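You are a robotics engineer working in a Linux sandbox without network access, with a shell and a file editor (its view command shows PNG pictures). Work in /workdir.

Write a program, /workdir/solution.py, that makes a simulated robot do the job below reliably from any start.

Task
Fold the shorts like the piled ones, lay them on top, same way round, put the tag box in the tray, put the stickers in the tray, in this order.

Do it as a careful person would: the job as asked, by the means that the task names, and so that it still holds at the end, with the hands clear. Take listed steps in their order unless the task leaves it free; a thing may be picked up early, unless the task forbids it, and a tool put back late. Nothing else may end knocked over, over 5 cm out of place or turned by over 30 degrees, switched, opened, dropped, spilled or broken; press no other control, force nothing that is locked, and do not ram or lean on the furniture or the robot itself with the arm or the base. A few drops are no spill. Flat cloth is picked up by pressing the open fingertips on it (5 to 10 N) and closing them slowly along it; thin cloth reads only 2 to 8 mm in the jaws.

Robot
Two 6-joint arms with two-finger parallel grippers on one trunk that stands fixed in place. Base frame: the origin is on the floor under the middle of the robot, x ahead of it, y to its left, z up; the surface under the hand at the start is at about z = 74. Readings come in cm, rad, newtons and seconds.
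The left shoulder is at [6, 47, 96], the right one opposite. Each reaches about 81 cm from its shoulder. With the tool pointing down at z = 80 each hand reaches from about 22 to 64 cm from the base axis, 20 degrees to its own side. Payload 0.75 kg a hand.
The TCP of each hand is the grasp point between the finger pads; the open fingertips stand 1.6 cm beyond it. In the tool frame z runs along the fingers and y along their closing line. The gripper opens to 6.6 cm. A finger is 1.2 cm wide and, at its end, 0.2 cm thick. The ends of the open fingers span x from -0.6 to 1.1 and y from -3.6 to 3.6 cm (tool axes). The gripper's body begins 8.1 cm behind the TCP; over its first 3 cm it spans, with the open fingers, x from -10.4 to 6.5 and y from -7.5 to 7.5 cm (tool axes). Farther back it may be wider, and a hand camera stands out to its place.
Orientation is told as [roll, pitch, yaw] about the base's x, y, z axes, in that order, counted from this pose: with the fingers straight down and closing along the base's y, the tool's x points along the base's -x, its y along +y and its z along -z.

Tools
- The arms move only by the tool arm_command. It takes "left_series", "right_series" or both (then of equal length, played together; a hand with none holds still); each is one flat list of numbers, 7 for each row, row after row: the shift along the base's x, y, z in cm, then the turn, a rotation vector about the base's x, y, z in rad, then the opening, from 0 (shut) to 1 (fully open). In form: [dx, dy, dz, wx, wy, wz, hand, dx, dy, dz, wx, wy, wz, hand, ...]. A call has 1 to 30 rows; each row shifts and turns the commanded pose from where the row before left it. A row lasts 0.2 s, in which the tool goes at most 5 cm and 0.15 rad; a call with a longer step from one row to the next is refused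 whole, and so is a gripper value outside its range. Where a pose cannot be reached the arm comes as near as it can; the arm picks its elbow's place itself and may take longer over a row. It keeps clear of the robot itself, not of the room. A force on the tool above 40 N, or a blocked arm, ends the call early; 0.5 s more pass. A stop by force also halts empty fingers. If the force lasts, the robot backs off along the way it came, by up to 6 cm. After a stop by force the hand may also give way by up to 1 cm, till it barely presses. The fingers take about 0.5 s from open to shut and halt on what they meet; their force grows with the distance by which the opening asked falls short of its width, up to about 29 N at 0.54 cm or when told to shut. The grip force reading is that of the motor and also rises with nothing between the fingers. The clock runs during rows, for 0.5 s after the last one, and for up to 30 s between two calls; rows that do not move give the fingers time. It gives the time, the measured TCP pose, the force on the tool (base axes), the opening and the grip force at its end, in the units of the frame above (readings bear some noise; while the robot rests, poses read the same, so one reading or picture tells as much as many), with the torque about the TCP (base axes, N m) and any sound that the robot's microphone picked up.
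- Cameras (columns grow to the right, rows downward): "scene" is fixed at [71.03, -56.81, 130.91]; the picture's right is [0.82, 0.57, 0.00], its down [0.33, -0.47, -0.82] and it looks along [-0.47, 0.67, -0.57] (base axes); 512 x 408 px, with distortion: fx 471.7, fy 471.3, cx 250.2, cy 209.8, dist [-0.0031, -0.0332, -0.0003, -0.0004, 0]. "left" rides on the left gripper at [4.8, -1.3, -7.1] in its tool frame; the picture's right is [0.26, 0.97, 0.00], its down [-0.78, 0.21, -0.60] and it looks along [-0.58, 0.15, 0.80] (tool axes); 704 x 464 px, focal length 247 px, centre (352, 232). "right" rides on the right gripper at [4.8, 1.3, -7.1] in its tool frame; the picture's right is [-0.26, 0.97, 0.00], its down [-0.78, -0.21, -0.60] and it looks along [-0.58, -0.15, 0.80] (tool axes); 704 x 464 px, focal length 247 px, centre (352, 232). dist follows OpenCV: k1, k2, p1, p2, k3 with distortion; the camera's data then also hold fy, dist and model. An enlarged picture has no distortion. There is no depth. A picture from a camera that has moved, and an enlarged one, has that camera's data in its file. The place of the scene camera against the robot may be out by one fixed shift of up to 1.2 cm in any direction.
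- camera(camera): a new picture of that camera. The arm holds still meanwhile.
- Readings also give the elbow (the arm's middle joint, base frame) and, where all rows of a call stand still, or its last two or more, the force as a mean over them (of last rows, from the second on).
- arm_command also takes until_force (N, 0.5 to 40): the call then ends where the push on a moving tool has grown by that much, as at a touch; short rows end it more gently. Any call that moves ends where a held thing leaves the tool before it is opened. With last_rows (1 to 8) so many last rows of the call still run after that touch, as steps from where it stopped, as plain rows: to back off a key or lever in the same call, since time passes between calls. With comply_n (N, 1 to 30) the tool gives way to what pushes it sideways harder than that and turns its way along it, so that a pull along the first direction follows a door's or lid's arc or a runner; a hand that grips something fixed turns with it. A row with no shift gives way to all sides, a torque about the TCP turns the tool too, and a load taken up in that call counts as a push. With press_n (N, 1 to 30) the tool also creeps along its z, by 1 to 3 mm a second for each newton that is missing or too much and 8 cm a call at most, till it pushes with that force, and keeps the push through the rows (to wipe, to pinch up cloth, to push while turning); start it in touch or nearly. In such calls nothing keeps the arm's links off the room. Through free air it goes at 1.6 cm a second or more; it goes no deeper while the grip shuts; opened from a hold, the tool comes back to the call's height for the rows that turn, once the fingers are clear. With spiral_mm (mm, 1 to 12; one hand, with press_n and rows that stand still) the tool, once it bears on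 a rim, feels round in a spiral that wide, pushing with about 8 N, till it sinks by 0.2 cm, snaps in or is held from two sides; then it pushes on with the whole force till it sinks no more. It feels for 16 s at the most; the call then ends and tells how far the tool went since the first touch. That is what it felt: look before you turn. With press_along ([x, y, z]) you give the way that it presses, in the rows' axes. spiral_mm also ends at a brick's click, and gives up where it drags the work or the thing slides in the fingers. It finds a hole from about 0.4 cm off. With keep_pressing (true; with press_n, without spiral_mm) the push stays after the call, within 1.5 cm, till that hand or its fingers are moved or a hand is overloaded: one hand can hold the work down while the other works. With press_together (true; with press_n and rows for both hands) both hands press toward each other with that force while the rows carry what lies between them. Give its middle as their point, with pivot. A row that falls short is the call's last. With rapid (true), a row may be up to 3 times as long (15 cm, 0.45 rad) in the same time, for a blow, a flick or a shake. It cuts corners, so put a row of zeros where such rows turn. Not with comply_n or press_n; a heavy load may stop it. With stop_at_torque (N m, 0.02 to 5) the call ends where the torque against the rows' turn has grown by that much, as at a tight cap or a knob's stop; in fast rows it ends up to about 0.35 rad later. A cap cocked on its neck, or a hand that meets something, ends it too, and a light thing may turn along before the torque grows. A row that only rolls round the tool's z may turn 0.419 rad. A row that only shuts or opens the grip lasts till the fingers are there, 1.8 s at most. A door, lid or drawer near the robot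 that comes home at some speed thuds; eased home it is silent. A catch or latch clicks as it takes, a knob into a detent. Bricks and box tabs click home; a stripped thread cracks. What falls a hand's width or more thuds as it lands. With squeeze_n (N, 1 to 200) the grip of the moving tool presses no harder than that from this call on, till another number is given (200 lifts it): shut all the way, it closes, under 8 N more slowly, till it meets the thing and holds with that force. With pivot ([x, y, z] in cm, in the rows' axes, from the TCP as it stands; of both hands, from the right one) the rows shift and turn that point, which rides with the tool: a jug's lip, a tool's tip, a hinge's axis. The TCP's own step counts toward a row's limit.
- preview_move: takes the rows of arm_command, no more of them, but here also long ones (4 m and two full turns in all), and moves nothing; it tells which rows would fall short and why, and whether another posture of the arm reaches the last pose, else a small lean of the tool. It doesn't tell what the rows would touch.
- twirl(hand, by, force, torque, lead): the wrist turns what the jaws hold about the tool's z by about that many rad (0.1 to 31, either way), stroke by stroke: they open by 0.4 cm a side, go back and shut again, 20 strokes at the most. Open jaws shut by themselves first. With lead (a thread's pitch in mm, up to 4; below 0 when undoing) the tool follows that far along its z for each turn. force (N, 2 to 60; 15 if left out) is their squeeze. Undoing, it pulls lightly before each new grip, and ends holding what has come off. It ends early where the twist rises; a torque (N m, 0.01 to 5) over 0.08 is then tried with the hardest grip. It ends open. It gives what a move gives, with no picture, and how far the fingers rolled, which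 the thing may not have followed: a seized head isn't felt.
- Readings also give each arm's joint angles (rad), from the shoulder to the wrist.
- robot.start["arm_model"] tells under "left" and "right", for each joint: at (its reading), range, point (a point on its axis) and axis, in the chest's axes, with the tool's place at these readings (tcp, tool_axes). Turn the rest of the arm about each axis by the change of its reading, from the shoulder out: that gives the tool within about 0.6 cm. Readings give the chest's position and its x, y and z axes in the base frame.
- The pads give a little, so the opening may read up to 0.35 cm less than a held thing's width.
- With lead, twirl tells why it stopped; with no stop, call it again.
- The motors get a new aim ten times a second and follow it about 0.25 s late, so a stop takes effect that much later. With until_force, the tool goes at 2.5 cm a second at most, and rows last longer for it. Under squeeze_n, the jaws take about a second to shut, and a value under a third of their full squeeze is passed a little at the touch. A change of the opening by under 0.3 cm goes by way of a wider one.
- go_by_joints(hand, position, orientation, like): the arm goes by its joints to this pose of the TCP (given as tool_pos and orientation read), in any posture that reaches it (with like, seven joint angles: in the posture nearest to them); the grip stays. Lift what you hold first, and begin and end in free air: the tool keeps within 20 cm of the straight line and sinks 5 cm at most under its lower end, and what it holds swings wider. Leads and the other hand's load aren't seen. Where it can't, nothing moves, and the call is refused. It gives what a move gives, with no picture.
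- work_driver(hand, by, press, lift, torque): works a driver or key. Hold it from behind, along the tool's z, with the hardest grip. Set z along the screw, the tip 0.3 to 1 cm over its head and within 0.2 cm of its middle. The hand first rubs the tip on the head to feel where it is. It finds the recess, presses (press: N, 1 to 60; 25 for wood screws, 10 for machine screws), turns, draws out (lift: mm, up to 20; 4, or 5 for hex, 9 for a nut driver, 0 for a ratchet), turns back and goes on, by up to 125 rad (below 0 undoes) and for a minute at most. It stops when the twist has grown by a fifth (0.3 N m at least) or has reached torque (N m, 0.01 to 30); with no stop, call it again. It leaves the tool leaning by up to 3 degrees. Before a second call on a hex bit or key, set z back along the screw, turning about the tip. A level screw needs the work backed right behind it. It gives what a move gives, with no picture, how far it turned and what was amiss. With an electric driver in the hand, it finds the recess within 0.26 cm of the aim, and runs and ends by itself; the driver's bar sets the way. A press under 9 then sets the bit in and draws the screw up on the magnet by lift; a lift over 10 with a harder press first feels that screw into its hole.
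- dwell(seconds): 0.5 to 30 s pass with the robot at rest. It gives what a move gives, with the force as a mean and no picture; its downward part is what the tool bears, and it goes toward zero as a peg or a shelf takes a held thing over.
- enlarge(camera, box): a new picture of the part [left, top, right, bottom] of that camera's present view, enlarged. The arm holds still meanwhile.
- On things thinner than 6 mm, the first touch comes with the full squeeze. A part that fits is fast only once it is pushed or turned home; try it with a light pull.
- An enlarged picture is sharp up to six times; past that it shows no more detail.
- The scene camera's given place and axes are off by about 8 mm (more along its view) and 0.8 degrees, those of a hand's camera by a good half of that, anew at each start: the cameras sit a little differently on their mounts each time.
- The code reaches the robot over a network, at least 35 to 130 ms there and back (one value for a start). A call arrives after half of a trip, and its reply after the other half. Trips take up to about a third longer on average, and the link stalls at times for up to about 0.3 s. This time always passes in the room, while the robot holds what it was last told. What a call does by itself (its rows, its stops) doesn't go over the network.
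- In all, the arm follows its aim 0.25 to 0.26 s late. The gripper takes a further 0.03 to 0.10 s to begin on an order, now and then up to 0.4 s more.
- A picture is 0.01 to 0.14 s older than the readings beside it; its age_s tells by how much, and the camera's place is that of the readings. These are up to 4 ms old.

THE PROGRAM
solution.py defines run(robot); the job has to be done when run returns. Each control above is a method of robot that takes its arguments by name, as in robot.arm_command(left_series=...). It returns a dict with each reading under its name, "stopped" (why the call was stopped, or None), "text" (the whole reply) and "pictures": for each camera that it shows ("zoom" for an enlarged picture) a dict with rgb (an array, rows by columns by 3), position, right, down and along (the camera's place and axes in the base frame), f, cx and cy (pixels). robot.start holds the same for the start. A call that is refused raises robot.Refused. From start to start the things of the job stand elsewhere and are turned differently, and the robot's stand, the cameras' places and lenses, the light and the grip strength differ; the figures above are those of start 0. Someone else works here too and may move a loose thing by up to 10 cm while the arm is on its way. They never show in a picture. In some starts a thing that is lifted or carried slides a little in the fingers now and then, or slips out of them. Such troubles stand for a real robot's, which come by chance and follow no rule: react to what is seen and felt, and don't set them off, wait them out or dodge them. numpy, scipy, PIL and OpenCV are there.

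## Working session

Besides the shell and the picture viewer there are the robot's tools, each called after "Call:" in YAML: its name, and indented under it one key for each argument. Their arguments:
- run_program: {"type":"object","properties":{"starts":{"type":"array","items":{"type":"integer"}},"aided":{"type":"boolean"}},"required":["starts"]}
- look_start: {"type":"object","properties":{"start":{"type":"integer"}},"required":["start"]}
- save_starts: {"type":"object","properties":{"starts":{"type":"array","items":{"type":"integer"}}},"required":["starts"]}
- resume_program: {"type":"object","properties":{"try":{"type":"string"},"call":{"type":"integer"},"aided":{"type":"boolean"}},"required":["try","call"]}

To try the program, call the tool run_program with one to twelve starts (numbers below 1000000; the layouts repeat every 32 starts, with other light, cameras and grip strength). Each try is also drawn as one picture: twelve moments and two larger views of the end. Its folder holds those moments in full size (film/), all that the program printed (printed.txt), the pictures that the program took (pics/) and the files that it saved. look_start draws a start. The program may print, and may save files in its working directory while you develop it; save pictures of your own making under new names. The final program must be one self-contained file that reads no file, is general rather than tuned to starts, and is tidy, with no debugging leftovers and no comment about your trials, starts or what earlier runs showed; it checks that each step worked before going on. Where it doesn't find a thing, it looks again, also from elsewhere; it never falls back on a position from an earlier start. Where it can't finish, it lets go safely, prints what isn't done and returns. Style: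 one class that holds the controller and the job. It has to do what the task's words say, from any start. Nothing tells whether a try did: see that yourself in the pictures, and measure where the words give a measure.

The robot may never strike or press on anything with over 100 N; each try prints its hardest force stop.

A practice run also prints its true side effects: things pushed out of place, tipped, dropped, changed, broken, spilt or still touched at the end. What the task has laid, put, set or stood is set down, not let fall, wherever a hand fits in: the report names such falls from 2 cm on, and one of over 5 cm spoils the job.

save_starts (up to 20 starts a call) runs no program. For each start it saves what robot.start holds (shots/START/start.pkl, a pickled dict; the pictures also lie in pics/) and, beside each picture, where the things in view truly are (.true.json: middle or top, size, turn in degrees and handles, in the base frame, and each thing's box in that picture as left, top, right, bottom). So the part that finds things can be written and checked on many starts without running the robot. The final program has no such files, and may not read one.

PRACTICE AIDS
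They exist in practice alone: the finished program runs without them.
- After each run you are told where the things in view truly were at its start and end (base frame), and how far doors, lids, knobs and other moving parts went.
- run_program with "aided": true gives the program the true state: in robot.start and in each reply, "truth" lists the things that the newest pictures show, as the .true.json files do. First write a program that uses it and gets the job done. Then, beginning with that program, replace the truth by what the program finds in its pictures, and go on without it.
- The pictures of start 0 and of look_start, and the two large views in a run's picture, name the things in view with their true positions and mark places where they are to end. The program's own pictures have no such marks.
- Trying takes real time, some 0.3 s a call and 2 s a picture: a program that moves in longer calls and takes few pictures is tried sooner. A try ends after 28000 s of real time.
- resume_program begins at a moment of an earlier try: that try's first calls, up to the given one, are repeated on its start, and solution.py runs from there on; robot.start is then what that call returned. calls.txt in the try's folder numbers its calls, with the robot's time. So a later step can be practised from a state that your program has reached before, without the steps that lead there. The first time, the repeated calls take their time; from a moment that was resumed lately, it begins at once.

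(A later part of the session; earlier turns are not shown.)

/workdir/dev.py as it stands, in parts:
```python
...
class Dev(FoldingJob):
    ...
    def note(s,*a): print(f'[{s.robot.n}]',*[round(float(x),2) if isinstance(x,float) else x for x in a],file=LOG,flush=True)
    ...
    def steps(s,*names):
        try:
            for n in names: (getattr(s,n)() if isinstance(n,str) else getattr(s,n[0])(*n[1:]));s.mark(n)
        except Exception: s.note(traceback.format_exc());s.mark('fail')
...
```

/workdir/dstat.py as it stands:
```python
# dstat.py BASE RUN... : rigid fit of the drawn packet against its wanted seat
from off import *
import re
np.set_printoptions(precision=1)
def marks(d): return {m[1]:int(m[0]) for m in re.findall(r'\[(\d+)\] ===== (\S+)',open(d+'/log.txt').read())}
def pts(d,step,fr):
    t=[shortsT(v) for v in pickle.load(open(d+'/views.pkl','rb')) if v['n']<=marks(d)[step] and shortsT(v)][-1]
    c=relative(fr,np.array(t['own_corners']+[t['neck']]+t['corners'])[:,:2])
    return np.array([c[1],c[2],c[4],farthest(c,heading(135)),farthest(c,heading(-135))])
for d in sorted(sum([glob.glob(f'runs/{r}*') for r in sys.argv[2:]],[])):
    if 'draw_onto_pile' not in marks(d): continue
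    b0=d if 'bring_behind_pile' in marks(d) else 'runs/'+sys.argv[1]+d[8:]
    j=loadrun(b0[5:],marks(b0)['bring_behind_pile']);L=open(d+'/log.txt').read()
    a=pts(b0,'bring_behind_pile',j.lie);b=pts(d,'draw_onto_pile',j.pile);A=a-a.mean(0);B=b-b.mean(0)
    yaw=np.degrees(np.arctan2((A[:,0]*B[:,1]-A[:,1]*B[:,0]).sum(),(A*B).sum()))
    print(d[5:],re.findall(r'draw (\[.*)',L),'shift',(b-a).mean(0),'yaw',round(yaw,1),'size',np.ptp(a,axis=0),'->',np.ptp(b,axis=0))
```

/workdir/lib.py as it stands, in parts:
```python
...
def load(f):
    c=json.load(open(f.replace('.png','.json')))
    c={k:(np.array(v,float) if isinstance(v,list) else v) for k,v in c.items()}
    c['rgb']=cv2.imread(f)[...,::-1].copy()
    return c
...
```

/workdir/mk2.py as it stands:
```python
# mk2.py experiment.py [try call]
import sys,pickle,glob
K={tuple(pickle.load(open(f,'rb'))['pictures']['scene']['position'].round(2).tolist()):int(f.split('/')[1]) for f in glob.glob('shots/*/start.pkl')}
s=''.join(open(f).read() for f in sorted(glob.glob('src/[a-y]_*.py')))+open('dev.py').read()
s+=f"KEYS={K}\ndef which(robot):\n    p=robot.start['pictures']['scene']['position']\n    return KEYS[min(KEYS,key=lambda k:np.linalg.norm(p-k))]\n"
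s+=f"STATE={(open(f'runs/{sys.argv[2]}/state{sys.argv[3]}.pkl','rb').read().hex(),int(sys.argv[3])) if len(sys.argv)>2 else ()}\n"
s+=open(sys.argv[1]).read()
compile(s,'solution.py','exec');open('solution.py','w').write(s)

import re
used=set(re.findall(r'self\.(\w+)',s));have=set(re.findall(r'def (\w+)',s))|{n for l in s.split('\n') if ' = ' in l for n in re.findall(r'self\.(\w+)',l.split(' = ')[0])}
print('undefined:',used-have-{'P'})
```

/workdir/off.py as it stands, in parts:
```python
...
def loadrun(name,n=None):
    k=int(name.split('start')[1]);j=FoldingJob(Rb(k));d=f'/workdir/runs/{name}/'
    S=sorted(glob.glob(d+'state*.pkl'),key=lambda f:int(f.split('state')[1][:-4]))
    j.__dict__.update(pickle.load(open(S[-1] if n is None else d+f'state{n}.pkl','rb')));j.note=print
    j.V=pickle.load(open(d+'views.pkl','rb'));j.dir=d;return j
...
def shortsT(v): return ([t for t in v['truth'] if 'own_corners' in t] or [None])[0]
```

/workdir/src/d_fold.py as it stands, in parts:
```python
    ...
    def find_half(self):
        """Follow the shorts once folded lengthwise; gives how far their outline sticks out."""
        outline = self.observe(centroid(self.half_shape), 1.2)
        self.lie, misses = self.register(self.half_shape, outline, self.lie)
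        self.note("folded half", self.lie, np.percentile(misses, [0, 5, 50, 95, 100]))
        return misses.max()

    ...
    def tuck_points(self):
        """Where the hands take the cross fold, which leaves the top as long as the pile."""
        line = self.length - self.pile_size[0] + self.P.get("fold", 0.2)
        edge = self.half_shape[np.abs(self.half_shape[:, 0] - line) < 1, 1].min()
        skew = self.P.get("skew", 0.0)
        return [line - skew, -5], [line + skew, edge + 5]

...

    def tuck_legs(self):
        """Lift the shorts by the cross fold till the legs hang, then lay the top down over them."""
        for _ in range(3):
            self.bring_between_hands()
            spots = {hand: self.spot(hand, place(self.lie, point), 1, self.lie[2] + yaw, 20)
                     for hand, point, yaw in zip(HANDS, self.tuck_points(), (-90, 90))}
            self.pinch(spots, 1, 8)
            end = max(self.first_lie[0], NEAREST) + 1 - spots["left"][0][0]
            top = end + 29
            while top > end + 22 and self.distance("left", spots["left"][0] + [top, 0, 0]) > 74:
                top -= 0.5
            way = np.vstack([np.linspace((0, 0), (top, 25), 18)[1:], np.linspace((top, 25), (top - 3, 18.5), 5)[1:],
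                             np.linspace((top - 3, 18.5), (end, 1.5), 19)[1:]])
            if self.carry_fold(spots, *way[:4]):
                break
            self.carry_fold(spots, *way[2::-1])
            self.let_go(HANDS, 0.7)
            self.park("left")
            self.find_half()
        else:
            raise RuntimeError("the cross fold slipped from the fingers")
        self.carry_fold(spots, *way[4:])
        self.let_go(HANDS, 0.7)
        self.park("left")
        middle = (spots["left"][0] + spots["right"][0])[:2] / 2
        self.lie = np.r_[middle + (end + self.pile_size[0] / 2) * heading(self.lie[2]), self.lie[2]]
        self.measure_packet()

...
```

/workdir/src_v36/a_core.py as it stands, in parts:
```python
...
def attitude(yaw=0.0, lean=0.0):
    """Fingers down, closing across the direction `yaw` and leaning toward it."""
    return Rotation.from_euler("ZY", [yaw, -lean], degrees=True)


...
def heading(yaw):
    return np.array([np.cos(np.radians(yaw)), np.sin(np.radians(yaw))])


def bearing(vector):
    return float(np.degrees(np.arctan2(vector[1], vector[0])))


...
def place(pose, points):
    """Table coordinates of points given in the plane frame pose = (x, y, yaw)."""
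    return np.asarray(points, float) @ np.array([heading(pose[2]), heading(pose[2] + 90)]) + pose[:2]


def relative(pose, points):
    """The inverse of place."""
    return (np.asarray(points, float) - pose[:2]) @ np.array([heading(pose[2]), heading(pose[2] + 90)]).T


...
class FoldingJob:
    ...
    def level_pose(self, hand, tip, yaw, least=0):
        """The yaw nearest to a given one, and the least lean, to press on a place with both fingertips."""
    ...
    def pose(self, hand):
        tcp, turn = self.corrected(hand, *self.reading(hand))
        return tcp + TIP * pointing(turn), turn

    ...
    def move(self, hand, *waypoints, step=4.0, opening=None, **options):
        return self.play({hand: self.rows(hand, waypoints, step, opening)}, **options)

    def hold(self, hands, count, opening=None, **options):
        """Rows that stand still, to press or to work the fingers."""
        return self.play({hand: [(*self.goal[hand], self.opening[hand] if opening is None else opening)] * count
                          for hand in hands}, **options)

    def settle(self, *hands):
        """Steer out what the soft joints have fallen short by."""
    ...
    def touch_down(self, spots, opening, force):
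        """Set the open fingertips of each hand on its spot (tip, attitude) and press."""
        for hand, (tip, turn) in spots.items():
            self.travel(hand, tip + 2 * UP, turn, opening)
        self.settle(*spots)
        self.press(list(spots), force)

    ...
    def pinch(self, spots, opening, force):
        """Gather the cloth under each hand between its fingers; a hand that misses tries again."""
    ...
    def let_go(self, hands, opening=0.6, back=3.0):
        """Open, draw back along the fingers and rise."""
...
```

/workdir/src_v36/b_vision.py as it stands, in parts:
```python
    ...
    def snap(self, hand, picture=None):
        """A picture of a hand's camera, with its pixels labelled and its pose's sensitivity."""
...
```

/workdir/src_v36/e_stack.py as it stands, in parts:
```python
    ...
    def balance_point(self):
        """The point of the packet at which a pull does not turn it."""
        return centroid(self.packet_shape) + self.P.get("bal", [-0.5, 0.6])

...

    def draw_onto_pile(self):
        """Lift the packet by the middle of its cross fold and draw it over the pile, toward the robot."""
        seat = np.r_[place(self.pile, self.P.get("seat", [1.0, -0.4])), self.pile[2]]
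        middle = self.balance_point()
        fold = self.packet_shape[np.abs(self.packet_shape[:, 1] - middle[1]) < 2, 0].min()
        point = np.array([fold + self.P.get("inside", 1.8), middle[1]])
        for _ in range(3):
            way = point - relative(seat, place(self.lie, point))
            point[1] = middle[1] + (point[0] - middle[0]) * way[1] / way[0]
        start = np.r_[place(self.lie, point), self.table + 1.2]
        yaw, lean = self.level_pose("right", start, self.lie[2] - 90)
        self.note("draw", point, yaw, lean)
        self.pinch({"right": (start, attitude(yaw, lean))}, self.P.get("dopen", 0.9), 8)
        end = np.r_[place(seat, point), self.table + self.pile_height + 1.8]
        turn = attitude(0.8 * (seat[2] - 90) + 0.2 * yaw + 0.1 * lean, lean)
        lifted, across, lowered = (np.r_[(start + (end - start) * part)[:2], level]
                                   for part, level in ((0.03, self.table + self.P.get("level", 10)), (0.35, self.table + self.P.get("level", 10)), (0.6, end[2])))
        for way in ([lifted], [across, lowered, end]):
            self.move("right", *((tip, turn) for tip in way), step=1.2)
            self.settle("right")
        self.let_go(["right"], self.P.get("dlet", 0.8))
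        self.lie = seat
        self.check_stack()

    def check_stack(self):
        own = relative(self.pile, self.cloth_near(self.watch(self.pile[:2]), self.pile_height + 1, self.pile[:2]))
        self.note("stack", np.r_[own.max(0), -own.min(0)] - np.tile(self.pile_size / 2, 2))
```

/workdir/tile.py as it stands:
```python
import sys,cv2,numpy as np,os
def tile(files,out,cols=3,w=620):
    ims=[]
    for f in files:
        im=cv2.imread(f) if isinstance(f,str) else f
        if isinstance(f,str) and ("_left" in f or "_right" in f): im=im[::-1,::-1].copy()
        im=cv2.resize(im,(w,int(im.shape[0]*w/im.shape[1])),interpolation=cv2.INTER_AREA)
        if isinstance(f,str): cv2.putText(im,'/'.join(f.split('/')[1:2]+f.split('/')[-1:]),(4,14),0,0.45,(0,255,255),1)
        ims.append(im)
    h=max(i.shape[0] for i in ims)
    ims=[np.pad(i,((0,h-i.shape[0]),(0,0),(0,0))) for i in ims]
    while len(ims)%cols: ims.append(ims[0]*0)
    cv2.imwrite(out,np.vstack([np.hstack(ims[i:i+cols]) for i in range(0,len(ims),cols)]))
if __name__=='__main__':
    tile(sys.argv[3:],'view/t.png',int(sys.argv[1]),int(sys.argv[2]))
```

View /workdir/view/t.png

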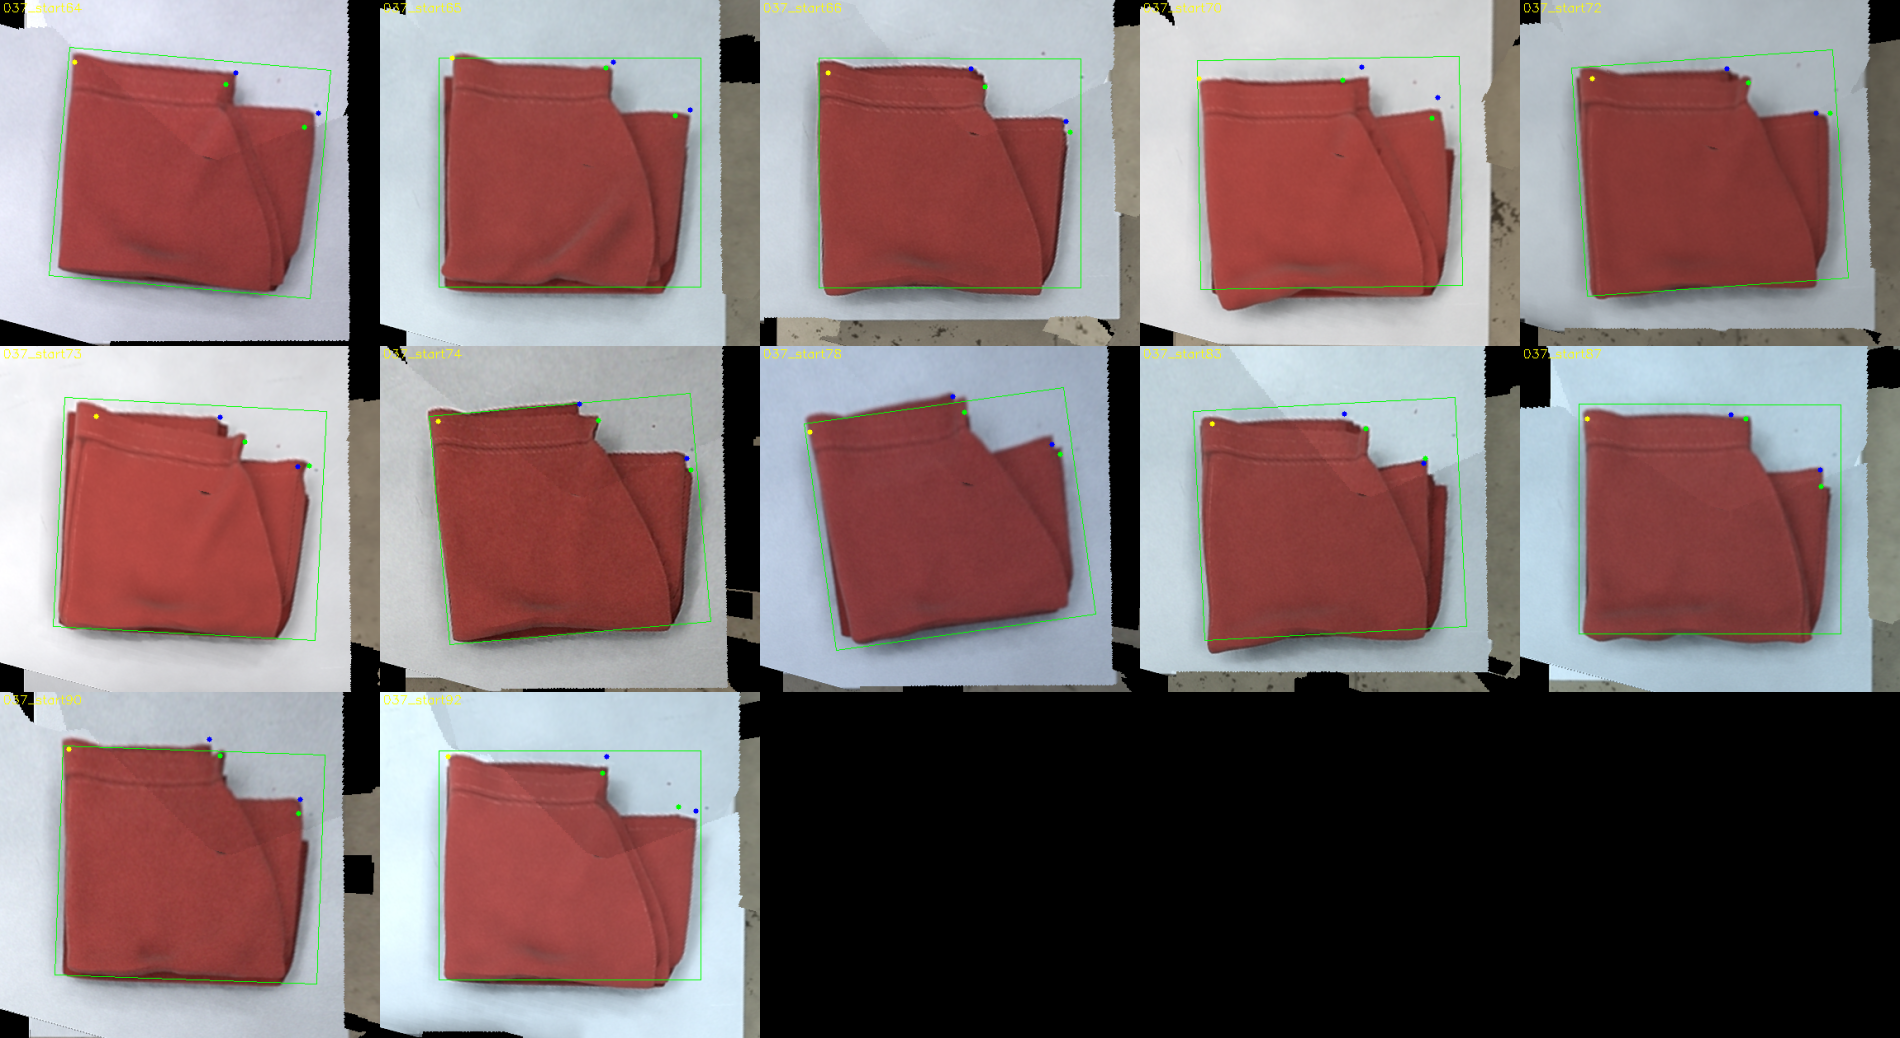

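```bash
cd /workdir && cat off.py && python3 - <<'E'
from off import *
for d in ['037_start83','037_start73','037_start64']:
    j=loadrun(d)
    T=[shortsT(v) for v in j.V if shortsT(v)]
    print(T[0]);print(T[-1])
    print([q for v in j.V for q in v['truth'] if q['name'].startswith('folded')][:2])
E
grep -h "^\[[0-9]*\] shorts" runs/037_*/log.txt
```

```text
import pickle,glob,cv2,numpy as np,json,sys
np.set_printoptions(precision=2,suppress=True,linewidth=170)
exec(''.join(open(f).read() for f in sorted(glob.glob('/workdir/src/[a-y]_*.py'))))
class Rb:
    def __init__(s,k): s.start=pickle.load(open(f'/workdir/shots/{k%32}/start.pkl','rb'))
from tile import tile
def loadrun(name,n=None):
    k=int(name.split('start')[1]);j=FoldingJob(Rb(k));d=f'/workdir/runs/{name}/'
    S=sorted(glob.glob(d+'state*.pkl'),key=lambda f:int(f.split('state')[1][:-4]))
    j.__dict__.update(pickle.load(open(S[-1] if n is None else d+f'state{n}.pkl','rb')));j.note=print
    j.V=pickle.load(open(d+'views.pkl','rb'));j.dir=d;return j
def getview(j,v):
    s=v['sensitivity'];w=j.snap(v['hand'],dict(v,rgb=cv2.imread(j.dir+f"v{v['n']:03d}_{v['hand']}.png")[...,::-1].copy()));w['sensitivity']=s
    if 'tool' in v: w['tool']=v['tool'];w['open']=v['open']
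    else:
        p=j.robot.start['pictures'][v['hand']];t,R=j.reading(v['hand']);A=lambda q:np.array([q['right'],q['down'],q['along']]).T;D=Rotation.from_matrix(A(v)@A(p).T)
        w['tool']=(v['position']+D.apply(t-p['position']),D*R);w['open']=(w['labels'][330:400,340:364]!=0).mean()>.3 or w['smooth'][240:300,345:360].max(2).mean()>80
    return w
def ortho(j,views,c,size=(60,60),h=1,s=7,label=''):
    X,Y=np.meshgrid(c[0]+size[0]/2-np.arange(int(size[0]*s))/s,c[1]+size[1]/2-np.arange(int(size[1]*s))/s,indexing='ij')
    out=np.zeros(X.shape+(3,),np.uint8);done=np.zeros(X.shape,bool)
    for v in views:
        v=getview(j,v) if 'rgb' not in v else v;uv=np.clip(j.project(v,np.stack([X,Y,X*0+74+h],-1)),-9,9999).astype(np.float32)
        im=cv2.remap(v['rgb'],uv,None,cv2.INTER_CUBIC);ok=cv2.remap(cv2.erode(cv2.morphologyEx((v['labels']>0).astype(np.uint8),cv2.MORPH_CLOSE,np.ones((9,9))),np.ones((7,7))),uv,None,cv2.INTER_NEAREST)>0
        out[ok&~done]=im[ok&~done];done|=ok
    out=out[...,::-1].copy();cv2.putText(out,label,(3,14),0,0.5,(0,255,255),1)
    return out,lambda P:np.int32(np.c_[(c[1]+size[1]/2-np.array(P)[:,1])*s,(c[0]+size[0]/2-np.array(P)[:,0])*s])
def shortsT(v): return ([t for t in v['truth'] if 'own_corners' in t] or [None])[0]
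{'name': 'red shorts', 'centre': [53.8, -28.0, 74.3], 'corners': [[77.9, -8.5, 75.1], [30.0, 3.7, 74.6], [30.0, -59.7, 74.6], [78.0, -47.8, 74.7]], 'top_z': 75.8, 'own_corners': [[30.0, 3.7, 74.6], [30.0, -59.7, 74.6], [78.0, -47.8, 74.7], [77.9, -8.5, 75.1]], 'lies_open': 1.0, 'neck': [78.0, -28.0, 74.2]}
{'name': 'red shorts', 'centre': [41.9, -75.5, 78.2], 'corners': [[56.5, -62.6, 78.3], [28.8, -64.1, 78.5], [30.6, -89.4, 76.7], [52.1, -89.7, 78.3]], 'top_z': 81.4, 'own_corners': [[52.1, -89.7, 78.3], [51.5, -89.5, 78.8], [57.5, -80.0, 77.5], [55.7, -82.6, 78.7]], 'lies_open': 0.29, 'neck': [56.3, -64.0, 79.5]}
[{'name': 'folded red shorts', 'centre': [44.7, -78.2, 76.4], 'size': [31.7, 27.8, 1.6], 'yaw': -87.0, 'tilt': 0, 'foot_top_z': [75.6, 77.2]}, {'name': 'folded red shorts', 'centre': [44.1, -79.4, 74.8], 'size': [31.7, 27.8, 1.6], 'yaw': -90.0, 'tilt': 0, 'foot_top_z': [73.7, 75.8]}]
{'name': 'red shorts', 'centre': [48.8, -18.0, 74.3], 'corners': [[72.9, 1.5, 75.1], [25.0, 13.7, 74.6], [25.0, -49.7, 74.6], [73.0, -37.8, 74.7]], 'top_z': 75.8, 'own_corners': [[25.0, 13.7, 74.6], [25.0, -49.7, 74.6], [73.0, -37.8, 74.7], [72.9, 1.5, 75.1]], 'lies_open': 1.0, 'neck': [73.0, -18.0, 74.2]}
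{'name': 'red shorts', 'centre': [42.8, -65.5, 78.2], 'corners': [[31.5, -53.0, 78.6], [30.4, -77.9, 77.9], [51.4, -82.0, 78.2], [57.9, -54.3, 79.1]], 'top_z': 81.2, 'own_corners': [[51.4, -82.0, 78.2], [51.3, -80.6, 79.1], [57.3, -71.2, 77.5], [54.3, -74.2, 79.1]], 'lies_open': 0.29, 'neck': [57.4, -56.2, 79.8]}
[{'name': 'folded red shorts', 'centre': [44.9, -67.6, 76.4], 'size': [31.7, 27.8, 1.6], 'yaw': -93.0, 'tilt': 0, 'foot_top_z': [75.6, 77.2]}, {'name': 'folded red shorts', 'centre': [44.0, -68.5, 74.8], 'size': [31.7, 27.8, 1.6], 'yaw': -95.0, 'tilt': 0, 'foot_top_z': [73.7, 75.8]}]
{'name': 'red shorts', 'centre': [48.8, -23.0, 74.3], 'corners': [[72.9, -3.5, 75.1], [25.0, 8.7, 74.6], [25.0, -54.7, 74.6], [73.0, -42.8, 74.7]], 'top_z': 75.8, 'own_corners': [[25.0, 8.7, 74.6], [25.0, -54.7, 74.6], [73.0, -42.8, 74.7], [72.9, -3.5, 75.1]], 'lies_open': 1.0, 'neck': [73.0, -23.0, 74.2]}
{'name': 'red shorts', 'centre': [40.9, -70.6, 78.2], 'corners': [[30.8, -57.5, 80.7], [28.7, -83.9, 77.9], [49.8, -88.3, 76.7], [56.0, -58.8, 78.2]], 'top_z': 81.5, 'own_corners': [[48.1, -86.6, 77.0], [49.8, -88.3, 76.7], [54.6, -78.3, 77.6], [53.2, -77.1, 79.2]], 'lies_open': 0.3, 'neck': [56.0, -58.8, 78.2]}
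[{'name': 'folded red shorts', 'centre': [42.5, -72.8, 76.4], 'size': [31.7, 27.8, 1.6], 'yaw': -95.0, 'tilt': 0, 'foot_top_z': [75.6, 77.2]}, {'name': 'folded red shorts', 'centre': [41.7, -73.4, 74.8], 'size': [31.7, 27.8, 1.6], 'yaw': -97.0, 'tilt': 0, 'foot_top_z': [73.7, 75.8]}]
[55] shorts [ 25.6 -23.1   0. ] 47.52 31.62 19.74 pile [ 42.7 -72.1  -5.6] [27.  29.8] 3.32
[54] shorts [ 29.9 -27.9  -0.2] 47.43 31.73 19.62 pile [ 51.5 -77.9  -0.8] [27.  29.8] 3.16
[55] shorts [ 30.2 -17.7   0.2] 47.63 31.75 19.74 pile [ 44.1 -66.   -0.8] [26.7 29.6] 3.59
[56] shorts [ 24.6 -28.3  -0.6] 47.55 31.75 19.75 pile [ 39.8 -79.   -0.2] [27.  29.3] 3.44
[55] shorts [ 20.2 -32.9  -0.2] 47.45 31.73 19.62 pile [ 35.1 -82.1   2.7] [26.8 30. ] 3.48
[55] shorts [ 25.4 -17.8  -0.1] 47.53 31.75 19.71 pile [ 44.8 -66.5  -3.3] [26.7 29.4] 3.71
[55] shorts [ 25.1 -32.8  -0. ] 47.25 31.73 19.74 pile [ 42.3 -82.4   3.8] [26.9 30.1] 3.55
[55] shorts [ 25.9 -38.2   0.1] 47.01 31.5 19.51 pile [ 43.4 -86.8   7. ] [27.1 29.9] 3.07
[54] shorts [ 29.9 -28.1  -0.1] 47.27 31.73 19.63 pile [ 44.2 -77.5   1.9] [26.8 30. ] 3.25
[55] shorts [ 30.5 -18.1  -0.3] 47.08 31.62 19.61 pile [ 47.7 -67.7  -0.9] [26.9 29.7] 3.32
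[55] shorts [ 25.2 -38.1  -0.2] 47.46 31.5 19.62 pile [ 43.8 -87.8  -3.3] [26.8 29.8] 3.38
[56] shorts [ 19.6 -18.1  -0.4] 47.45 31.63 19.62 pile [ 36.6 -66.   -1.4] [27.  29.7] 3.39
```

```bash
cd /workdir && python3 tile.py 3 630 runs/037_*/z*.png
```

```text
(no output)
```

View /workdir/view/t.png

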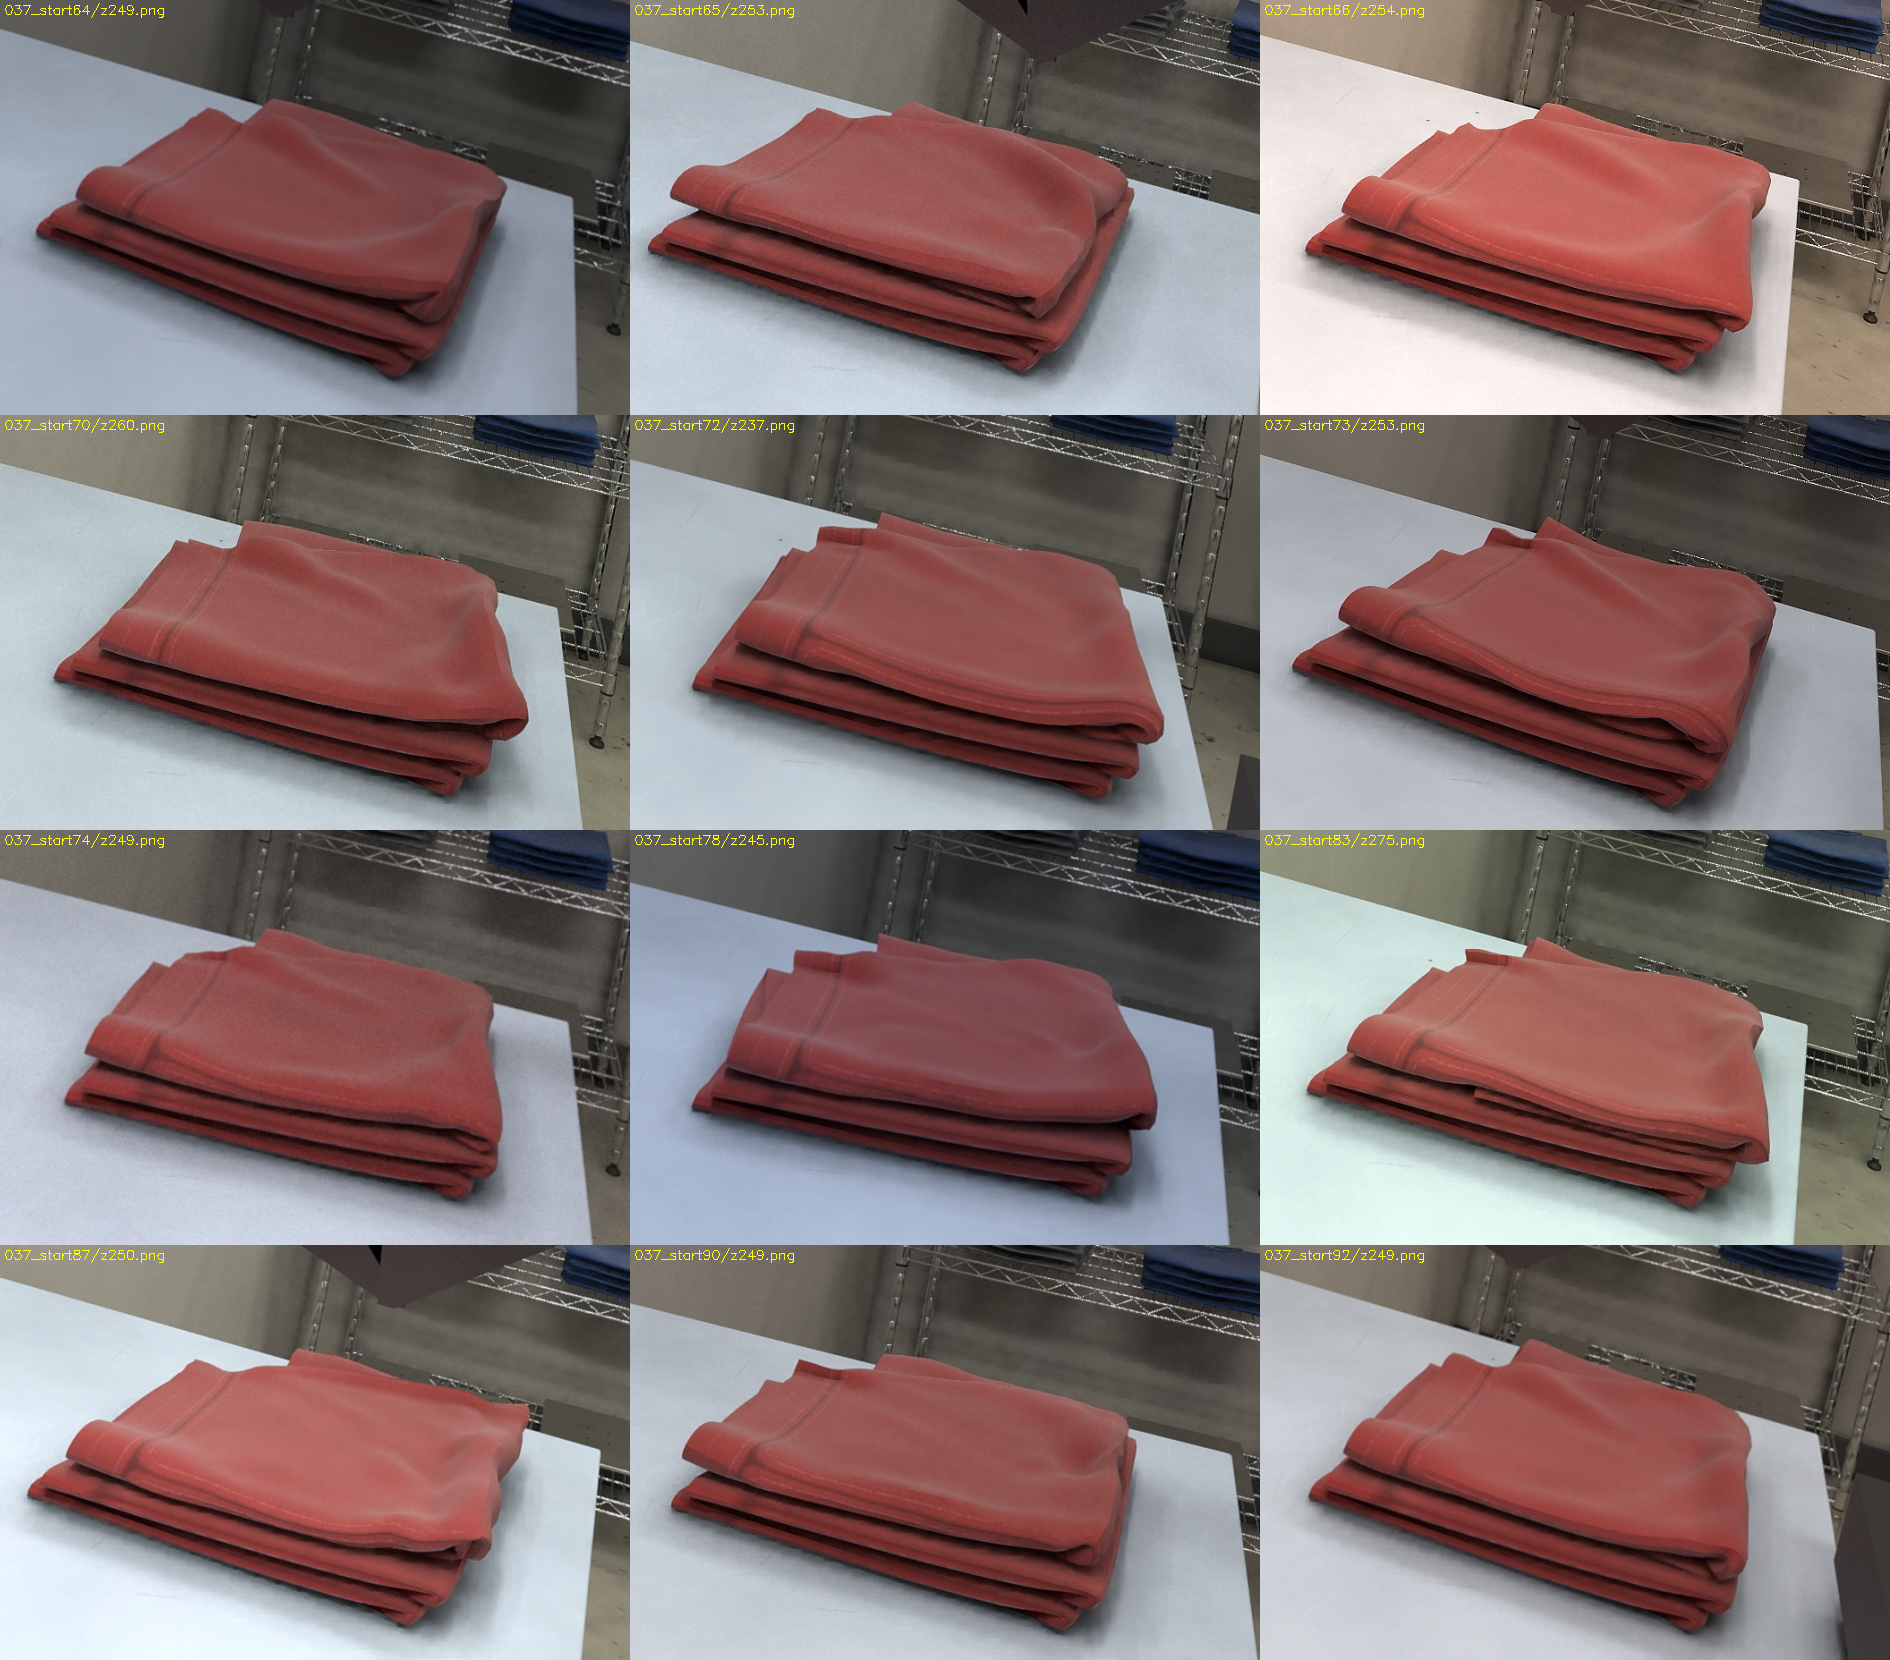

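```bash
cd /workdir && cat > hs.py <<'E'
# hs.py RUN: top height after every marked step
from off import *
import re
for d in sorted(glob.glob(f'runs/{sys.argv[1]}_*')):
    V=pickle.load(open(d+'/views.pkl','rb'));L=open(d+'/log.txt').read();o=[]
    for n,name in re.findall(r'\[(\d+)\] ===== (\S+)',L):
        T=[shortsT(v) for v in V if v['n']<=int(n) and shortsT(v)]
        if T and name[:3] not in('sur','fol','wit','sho') and 'tray' not in name: t=T[-1];o+=[name.strip("(',")[:4],round(t['top_z']-(77.2 if t['centre'][2]>77 else 74),1)]
    print(d[9:],loadrun(d[5:]).P,*o)
E
python3 hs.py 037; python3 hs.py 035; grep -A22 "draw \[" runs/037_start70/log.txt | cut -c1-150
```

```text
start64 {} tuck 3.7 brin 3.7 draw 4.3
start65 {} tuck 2.9 brin 2.9 draw 3.8
start66 {} tuck 3.8 brin 3.8 draw 4.6
start70 {} tuck 4.0 brin 4.0 draw 5.1
start72 {} tuck 3.4 brin 3.4 draw 3.6
start73 {} tuck 3.4 brin 3.4 draw 4.0
start74 {} tuck 3.9 brin 3.7 draw 3.9
start78 {} tuck 4.0 brin 3.7 draw 3.9
start83 {} tuck 3.8 brin 3.9 draw 4.2
start87 {} tuck 4.2 brin 4.2 draw 4.3
start90 {} tuck 4.1 brin 3.6 draw 3.7
start92 {} tuck 3.2 brin 3.2 draw 3.9
start0 {} tuck 3.6 brin 3.6 draw 3.8
start1 {} tuck 4.1 brin 3.7 draw 4.1
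start14 {} tuck 4.0 brin 3.8 draw 3.5
start16 {} tuck 3.6 brin 3.7 draw 3.6
start19 {} tuck 5.0 brin 5.1 draw 3.9
start2 {} tuck 3.8 brin 3.7 draw 5.0
start23 {} tuck 3.1 brin 3.0 draw 3.8
start25 {} tuck 4.6 brin 4.2 draw 3.6
start26 {} tuck 3.7 brin 3.4 draw 4.1
start28 {} tuck 4.0 brin 4.0 draw 4.0
[230] draw [-11.7   1.7] -87.97 8
[231]   . r tip [ 57.9 -77.9  75.8] goal [ 57.8 -78.1  77.2] F [-11.1, 6.5, 1.7] w 5.91  
[232]   . r tip [ 57.8 -77.8  75.6] goal [ 57.8 -78.1  77.2] F [12.5, -6.6, -3.6] w 5.91  
[233]   . r tip [ 57.5 -77.8  76.2] goal [ 57.8 -78.1  77.2] F [3.3, -1.3, -4.5] w 5.91  
[234]   . r tip [ 57.7 -78.1  77. ] goal [ 57.8 -78.1  77.2] F [10.0, -6.2, -4.0] w 5.91  
[235]   . r tip [ 58.4 -78.3  76.1] goal [ 57.8 -78.1  76.1] F [1.5, -0.2, 3.5] w 5.91 8 
[236]   . r tip [ 58.5 -78.4  75.1] goal [ 57.8 -78.1  75.1] F [-9.7, 5.5, 9.0] w 5.88 8 
[237]   . r tip [ 58.6 -78.4  75. ] goal [ 57.8 -78.1  75. ] F [-9.2, 5.8, 10.1] w 5.88 8 
[238]   . r tip [ 59.1 -78.4  75.1] goal [ 57.8 -78.1  75.1] F [6.8, -3.4, 11.5] w 0.75 8 
[239]   . r tip [ 59.1 -78.4  75.1] goal [ 57.8 -78.1  75.1] F [7.2, -3.0, 11.1] w 0.75  
[240]   . r tip [ 57.1 -78.1  80.3] goal [ 57.  -78.1  84. ] F [2.9, -1.5, -6.2] w 0.72  
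[241]   . r tip [ 57.2 -78.3  82.2] goal [ 57.  -78.1  84. ] F [16.2, -8.9, -4.6] w 0.72  
[242]   . r tip [ 56.9 -78.1  83.6] goal [ 57.  -78.1  84. ] F [2.9, -1.5, -5.2] w 0.72  
[243]   . r tip [ 56.9 -78.1  84.3] goal [ 57.  -78.1  84. ] F [-3.8, 2.1, -5.0] w 0.72  
[244]   . r tip [ 29.6 -77.6  81.1] goal [ 29.2 -77.7  79.2] F [6.1, -6.1, -3.5] w 0.72  
[245]   . r tip [ 29.5 -77.8  80.5] goal [ 29.2 -77.7  79.2] F [1.7, 0.1, 2.7] w 0.72  
[246]   . r tip [ 29.3 -77.7  79.6] goal [ 29.2 -77.7  79.2] F [1.3, 0.2, 2.7] w 0.72  
[247]   . r tip [ 29.4 -77.6  79.6] goal [ 29.2 -77.7  79.2] F [1.3, -0.6, -0.3] w 5.25  
[248]   . r tip [ 28.7 -77.1  88.1] goal [ 29.2 -77.3  89.2] F [1.3, -1.8, -5.5] w 5.25  
[249]   . r tip [ 41.7 -69.7 107.6] goal [ 41.9 -69.  108. ] F [-6.5, 3.8, -4.2] w 0.0  
[250] T [[47.8, -91.5, 77.4], [50.3, -92.2, 77.1], [54.0, -83.1, 77.7], [52.4, -80.7, 78.9]] [52.6, -63.4, 77.8] 82.3
[251]   . r tip [ 41.8 -69.6 107.6] goal [ 41.9 -69.  108. ] F [-6.4, 4.1, -4.3] w 6.6  
[253]   . r tip [ 28.  -77.7 113.1] goal [ 27.9 -77.  114. ] F [-0.5, 0.8, -4.3] w 0.0  
```

```bash
cd /workdir && cat > defl.py <<'E'
from off import *
import re
np.set_printoptions(precision=1)
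A=lambda s:np.array(s.split(),float)
for d in sorted(sum([glob.glob(f'runs/{r}_*') for r in sys.argv[1:]],[])):
    L=open(d+'/log.txt').read();L=L[L.index('draw ['):]
    h=L.split('\n')[0];R=[(A(m[0]),A(m[1]),float(m[2]),m[3]) for m in re.findall(r'r tip \[(.*?)\] goal \[(.*?)\].* w (\S+) (\d*)',L)]
    P=[r for r in R if r[3]=='8'];op=[r for r in P if r[2]>4][-1];sh=P[-1];i=[id(r) for r in R].index(id(sh));en=[r for r in R[i:i+14] if 0.05<r[2]<1.5][-1]
    print(d[5:],h,'open',(op[0]-op[1])[:2],'shut',(sh[0]-P[0][1])[:2],'w',en[2],'end',en[0]-en[1])
E
python3 defl.py 037 035; python3 dstat.py 035 035
```

```text
035_start0 draw [-12.    1.8] -94.12 13 open [ 0.9 -0.1] shut [ 1.1 -0.3] w 0.8 end [ 0.1 -0.1  0.1]
035_start1 draw [-11.7   1.6] -50.57 43 open [0.3 0.1] shut [0.7 0.3] w 0.73 end [0.1 0.  0.2]
035_start14 draw [-12.    1.7] -77.83 43 open [ 0.7 -0.3] shut [ 1.1 -0.2] w 1.04 end [-0.1 -0.1  0.1]
035_start16 draw [-11.7   1.9] -95.5 0 open [ 0.4 -0.4] shut [ 0.7 -0.4] w 0.84 end [ 0.  -0.2  0.3]
035_start19 draw [-14.7   2.1] -83.38 22 open [ 0.9 -0.3] shut [ 1.1 -0.3] w 0.33 end [ 0.  -0.1  0.2]
035_start2 draw [-11.7   1.8] -89.26 0 open [ 1.  -0.4] shut [ 2.2 -0.8] w 0.74 end [ 0.  -0.1  0.3]
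035_start23 draw [-11.6   1.9] -76.19 28 open [ 0.7 -0.1] shut [1. 0.] w 0.76 end [-0.1  0.   0.2]
035_start25 draw [-11.8   2. ] -63.1 43 open [0.1 0. ] shut [0.4 0.1] w 0.65 end [0.1 0.  0.3]
035_start26 draw [-12.4   1.9] -67.98 42 open [ 0.4 -0.2] shut [ 0.7 -0.1] w 0.73 end [0.  0.1 0.1]
035_start28 draw [-12.    1.6] -90.27 0 open [ 0.4 -0.2] shut [ 0.8 -0.2] w 0.62 end [ 0.  -0.1  0.2]
037_start64 draw [-12.    1.6] -93.91 18 open [ 1.  -0.1] shut [ 1.2 -0.3] w 1.07 end [-0.1 -0.1  0.2]
037_start65 draw [-11.9   1.8] -48.77 43 open [ 0.3 -0.6] shut [ 0.7 -0.4] w 0.82 end [0.2 0.1 0.2]
037_start66 draw [-12.   2.] -89.18 0 open [ 0.8 -0.5] shut [ 1.8 -0.8] w 0.72 end [ 0.1 -0.2  0.2]
037_start70 draw [-11.7   1.7] -87.97 8 open [ 0.8 -0.3] shut [ 1.3 -0.3] w 0.72 end [0.1 0.  0.4]
037_start72 draw [-11.8   1.7] -86.69 0 open [ 0.4 -0.2] shut [ 0.6 -0.2] w 0.74 end [-0.2  0.2 -0.1]
037_start73 draw [-11.8   1.6] -88.48 12 open [ 0.9 -0.3] shut [ 1.1 -0.5] w 0.78 end [ 0.  -0.1  0.1]
037_start74 draw [-11.8   2. ] -83.62 20 open [ 0.5 -0.3] shut [ 0.7 -0.5] w 0.67 end [-0.1  0.   0.2]
037_start78 draw [-12.1   1.9] -76.32 36 open [ 0.4 -0.5] shut [ 0.8 -0.5] w 0.81 end [ 0.  -0.2  0.3]
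037_start83 draw [-11.7   2.2] -85.93 27 open [ 0.8 -0.4] shut [ 1.2 -0.4] w 0.74 end [-0.1  0.  -0.1]
037_start87 draw [-12.2   1.8] -76.14 31 open [0.9 0.1] shut [1.2 0.2] w 0.86 end [-0.2  0.   0. ]
037_start90 draw [-12.4   2. ] -73.06 43 open [0.1 0.2] shut [0.2 0. ] w 0.42 end [0.  0.1 0.3]
037_start92 draw [-11.6   1.8] -90.72 0 open [ 1.  -0.4] shut [ 1.1 -0.4] w 0.85 end [ 0.  -0.1  0.2]
035_start0 ['[-12.    1.8] -94.12 13'] shift [-1.2 -0.4] yaw 0.4 size [26.8 30.8] -> [26.1 30.4]
035_start1 ['[-11.7   1.6] -50.57 43'] shift [ 0.4 -0.4] yaw -5.1 size [26.3 30. ] -> [27.9 29.3]
035_start14 ['[-12.    1.7] -77.83 43'] shift [-0.2 -0. ] yaw -1.7 size [28.  31.9] -> [27.8 30. ]
035_start16 ['[-11.7   1.9] -95.5 0'] shift [-0.6 -0.7] yaw -1.3 size [27.5 29.5] -> [27.3 28.5]
035_start19 ['[-14.7   2.1] -83.38 22'] shift [ 1.4 -0.7] yaw 5.2 size [28.5 31.2] -> [28.7 29.9]
035_start2 ['[-11.7   1.8] -89.26 0'] shift [-1.1 -0.5] yaw -2.5 size [28.4 31.8] -> [28.1 29.1]
035_start23 ['[-11.6   1.9] -76.19 28'] shift [-0.7 -0.5] yaw -1.2 size [27.7 28.6] -> [27.2 27. ]
035_start25 ['[-11.8   2. ] -63.1 43'] shift [ 0.3 -1.2] yaw -3.0 size [26.8 29.6] -> [26.8 29.6]
035_start26 ['[-12.4   1.9] -67.98 42'] shift [-0.5 -0.9] yaw -4.6 size [28.5 29.4] -> [28.2 28.4]
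035_start28 ['[-12.    1.6] -90.27 0'] shift [-0.6 -0.7] yaw -0.9 size [27.2 32.3] -> [26.4 29.9]
```

```bash
cd /workdir && cat > tk.py <<'E'
# tk.py RUN... : pinch places of the tuck in the true cloth frame against the resulting leg skew
from off import *
import re
np.set_printoptions(precision=1)
A=lambda s:np.array(s.split(),float)
rows=[]
for d in sorted(sum([glob.glob(f'runs/{r}_*') for r in sys.argv[1:]],[])):
    L=open(d+'/log.txt').read();M={m[1]:int(m[0]) for m in re.findall(r'\[(\d+)\] ===== (\S+)',L)}
    if 'tuck_legs' not in M: continue
    L=L[:L.index('===== tuck_legs')];i=L.rindex('folded half');n0=int(re.findall(r'\[(\d+)\] $',L[i-8:i])[0]);L=L[i:]
    lie=A(re.search(r'\[(.*?)\]',L)[1]);V=pickle.load(open(d+'/views.pkl','rb'));j=loadrun(d[5:],M['tuck_legs'])
    T=lambda n:[shortsT(v) for v in V if v['n']<=n and shortsT(v)][-1]
    C=np.array(T(n0)['own_corners'])[:,:2];fr=np.r_[C[1],bearing(C[2]-C[1])-13.9]
    q={}
    for h in 'lr':
        R=[(A(m[0]),A(m[1]),float(m[2])) for m in re.findall(h+r' tip \[(.*?)\] goal \[(.*?)\].* w (\S+) 8',L)]
        op=[r for r in R if r[2]>6][-1];q[h]=relative(fr,[R[0][1][:2],op[0][:2],R[-1][0][:2]])[:,0]
    t=T(M['tuck_legs']);D=np.array(t['own_corners'])[:,:2]
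    f2=np.r_[D[2],bearing(np.array(t['neck'][:2])-D[2])-bearing(relative(fr,T(n0)['neck'][:2])-relative(fr,C[2]))]
    f3=np.r_[D[2],j.lie[2]]
    hem=relative(f3,D[1]);sz=np.ptp(j.packet_shape,axis=0);a=relative(fr,C[0])
    rows.append([*(q['r']-q['l']),*((q['r']+q['l'])/2),*hem,*sz,*a])
    print(d[5:],'r-l goal/open/shut',q['r']-q['l'],'mid',(q['r']+q['l'])/2,'hem',hem,'size',sz,'A',a)
X=np.array(rows);print(X.mean(0),X.std(0).round(2).tolist());np.set_printoptions(precision=2);print(np.corrcoef(X.T)[6:10])
E
python3 tk.py 035 036 037 | tail -17
```

```text
037_start64 r-l goal/open/shut [0.1 0.  0. ] mid [20.9 21.  21.2] hem [ -5.1 -10.8] size [27.  31.2] A [1.9 2.2]
037_start65 r-l goal/open/shut [-0.1  0.  -0.1] mid [20.  20.4 20.6] hem [ -7.3 -10.9] size [27.6 30.3] A [1.4 1.4]
037_start66 r-l goal/open/shut [-0.3 -0.5 -0.7] mid [20.7 20.9 21. ] hem [ -7.8 -12. ] size [27.6 30.2] A [ 1.4 -0.1]
037_start70 r-l goal/open/shut [-0.1 -0.1 -0.3] mid [20.2 20.3 21.7] hem [-5.2 -9.6] size [27.2 29.9] A [1.8 1.1]
037_start72 r-l goal/open/shut [-0.6 -0.5 -0.8] mid [20.1 20.3 20.4] hem [ -7.8 -11.7] size [27.4 30.1] A [ 1.3 -0.4]
037_start73 r-l goal/open/shut [-0.5 -0.4 -0.3] mid [20.7 20.9 21. ] hem [ -6.8 -10.9] size [27.7 29.9] A [ 1.2 -0.7]
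037_start74 r-l goal/open/shut [-0.4 -0.8 -0.9] mid [19.8 20.  20.1] hem [ -9.  -13.3] size [27.9 31.1] A [1.1 0.8]
037_start78 r-l goal/open/shut [-0.4 -0.5 -0.4] mid [19.2 19.3 19.5] hem [ -9.2 -11.5] size [28.7 30. ] A [-0.9 -0.1]
037_start83 r-l goal/open/shut [-0.5 -0.4 -0.4] mid [19.5 19.8 20. ] hem [-7.5 -9.9] size [27.6 29.1] A [-0.5 -0.9]
037_start87 r-l goal/open/shut [-1.  -0.7 -0.7] mid [20.2 20.5 20.6] hem [ -8.  -12.1] size [27.8 30.3] A [1.9 1.5]
037_start90 r-l goal/open/shut [-0.6 -0.8 -0.7] mid [19.1 19.3 19.7] hem [ -9.1 -11.7] size [28.4 29.7] A [-0.1  0.4]
037_start92 r-l goal/open/shut [-0.4 -0.6 -0.5] mid [19.5 19.5 19.7] hem [ -8.1 -11.7] size [26.9 30.8] A [1.3 3.1]
[ -0.4  -0.5  -0.5  20.   20.2  20.5  -8.  -11.8  27.8  30.4   1.3   1. ] [0.27, 0.3, 0.3, 0.48, 0.51, 0.57, 1.22, 1.05, 0.65, 0.59, 0.96, 1.13]
[[ 0.58  0.63  0.59  0.69  0.68  0.67  1.    0.71 -0.6  -0.16  0.15 -0.1 ]
 [ 0.6   0.67  0.71  0.24  0.25  0.29  0.71  1.   -0.27 -0.61 -0.03 -0.19]
 [-0.16 -0.19 -0.14 -0.34 -0.33 -0.36 -0.6  -0.27  1.    0.06  0.26  0.02]
 [ 0.01 -0.07 -0.13  0.24  0.19  0.15 -0.16 -0.61  0.06  1.    0.43  0.46]]
```

```bash
cd /workdir && python3 - <<'E'
p='src/d_fold.py';s=open(p).read()
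s=s.replace('self.P.get("skew", 0.0)','self.P.get("skew", -0.22)')
open(p,'w').write(s)
p='src/e_stack.py';s=open(p).read()
i=s.index('    def draw_onto_pile')
s=s[:i]+'''    def fold_point(self, seat):
        """The point of the cross fold from which a pull toward the seat runs through the balance point."""
        middle = self.balance_point()
        point = np.array([self.packet_shape[np.abs(self.packet_shape[:, 1] - middle[1]) < 2, 0].min() + self.P.get("inside", 1.5), middle[1]])
        for _ in range(3):
            way = point - relative(seat, place(self.lie, point))
            point[1] = middle[1] + (point[0] - middle[0]) * way[1] / way[0]
        return point

    def draw_onto_pile(self):
        """Lift the packet by the middle of its cross fold and draw it over the pile, toward the robot."""
        seat = np.r_[place(self.pile, self.P.get("seat", [0.7, -0.3])), self.pile[2]]
        start = np.r_[place(self.lie, self.fold_point(seat)), self.table + 1.2]
        yaw, lean = self.level_pose("right", start, self.lie[2] - 90)
        self.note("draw", self.fold_point(seat), yaw, lean)
        self.pinch({"right": (start, attitude(yaw, lean))}, 0.9, 8)
        start = self.pose("right")[0]
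        end = np.r_[place(seat, relative(self.lie, start[:2])), self.table + self.pile_height + 1.8]
        turn = attitude(0.8 * (seat[2] - 92) + 0.2 * yaw + 0.1 * lean, lean)
        lifted, across, lowered = (np.r_[(start + (end - start) * part)[:2], level]
                                   for part, level in ((0.03, self.table + 10), (0.35, self.table + 10), (0.6, end[2])))
        for way in ([lifted], [across, lowered, end]):
            self.move("right", *((tip, turn) for tip in way), step=1.2)
            self.settle("right")
        if self.P.get("brush"):
            self.hold(["right"], 2, opening=0.5)
            self.move("right", (end + np.r_[-3.5 * heading(seat[2]), 0.3], turn), step=1)
        self.let_go(["right"], 0.8)
        self.lie = seat
        self.check_stack()

    def pat(self, *points):
        for point in points:
            spot = place(self.lie, point)
            self.touch_down({"right": self.spot("right", spot, self.pile_height + 3, self.lie[2])}, 1, 3)
            self.let_go(["right"], 1)
        self.snap("right")

'''+s[s.index('    def check_stack'):]
open(p,'w').write(s)
E
cat > x3.py <<'E'
def run(robot):
    j=Dev(robot);h=int(abs(robot.start['pictures']['scene']['position']).sum()*1000);j.P=dict(brush=h%2)
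    j.steps('survey','fold_waist','fold_leg','tuck_legs','bring_behind_pile','draw_onto_pile','show',('pat',[-10.5,1.5]),('pat',[-11,10]),('pat',[-11,-6.5]),('pat',[3,-1]),'check_stack','show')
E
python3 mk2.py x3.py
```

```text
undefined: set()
```

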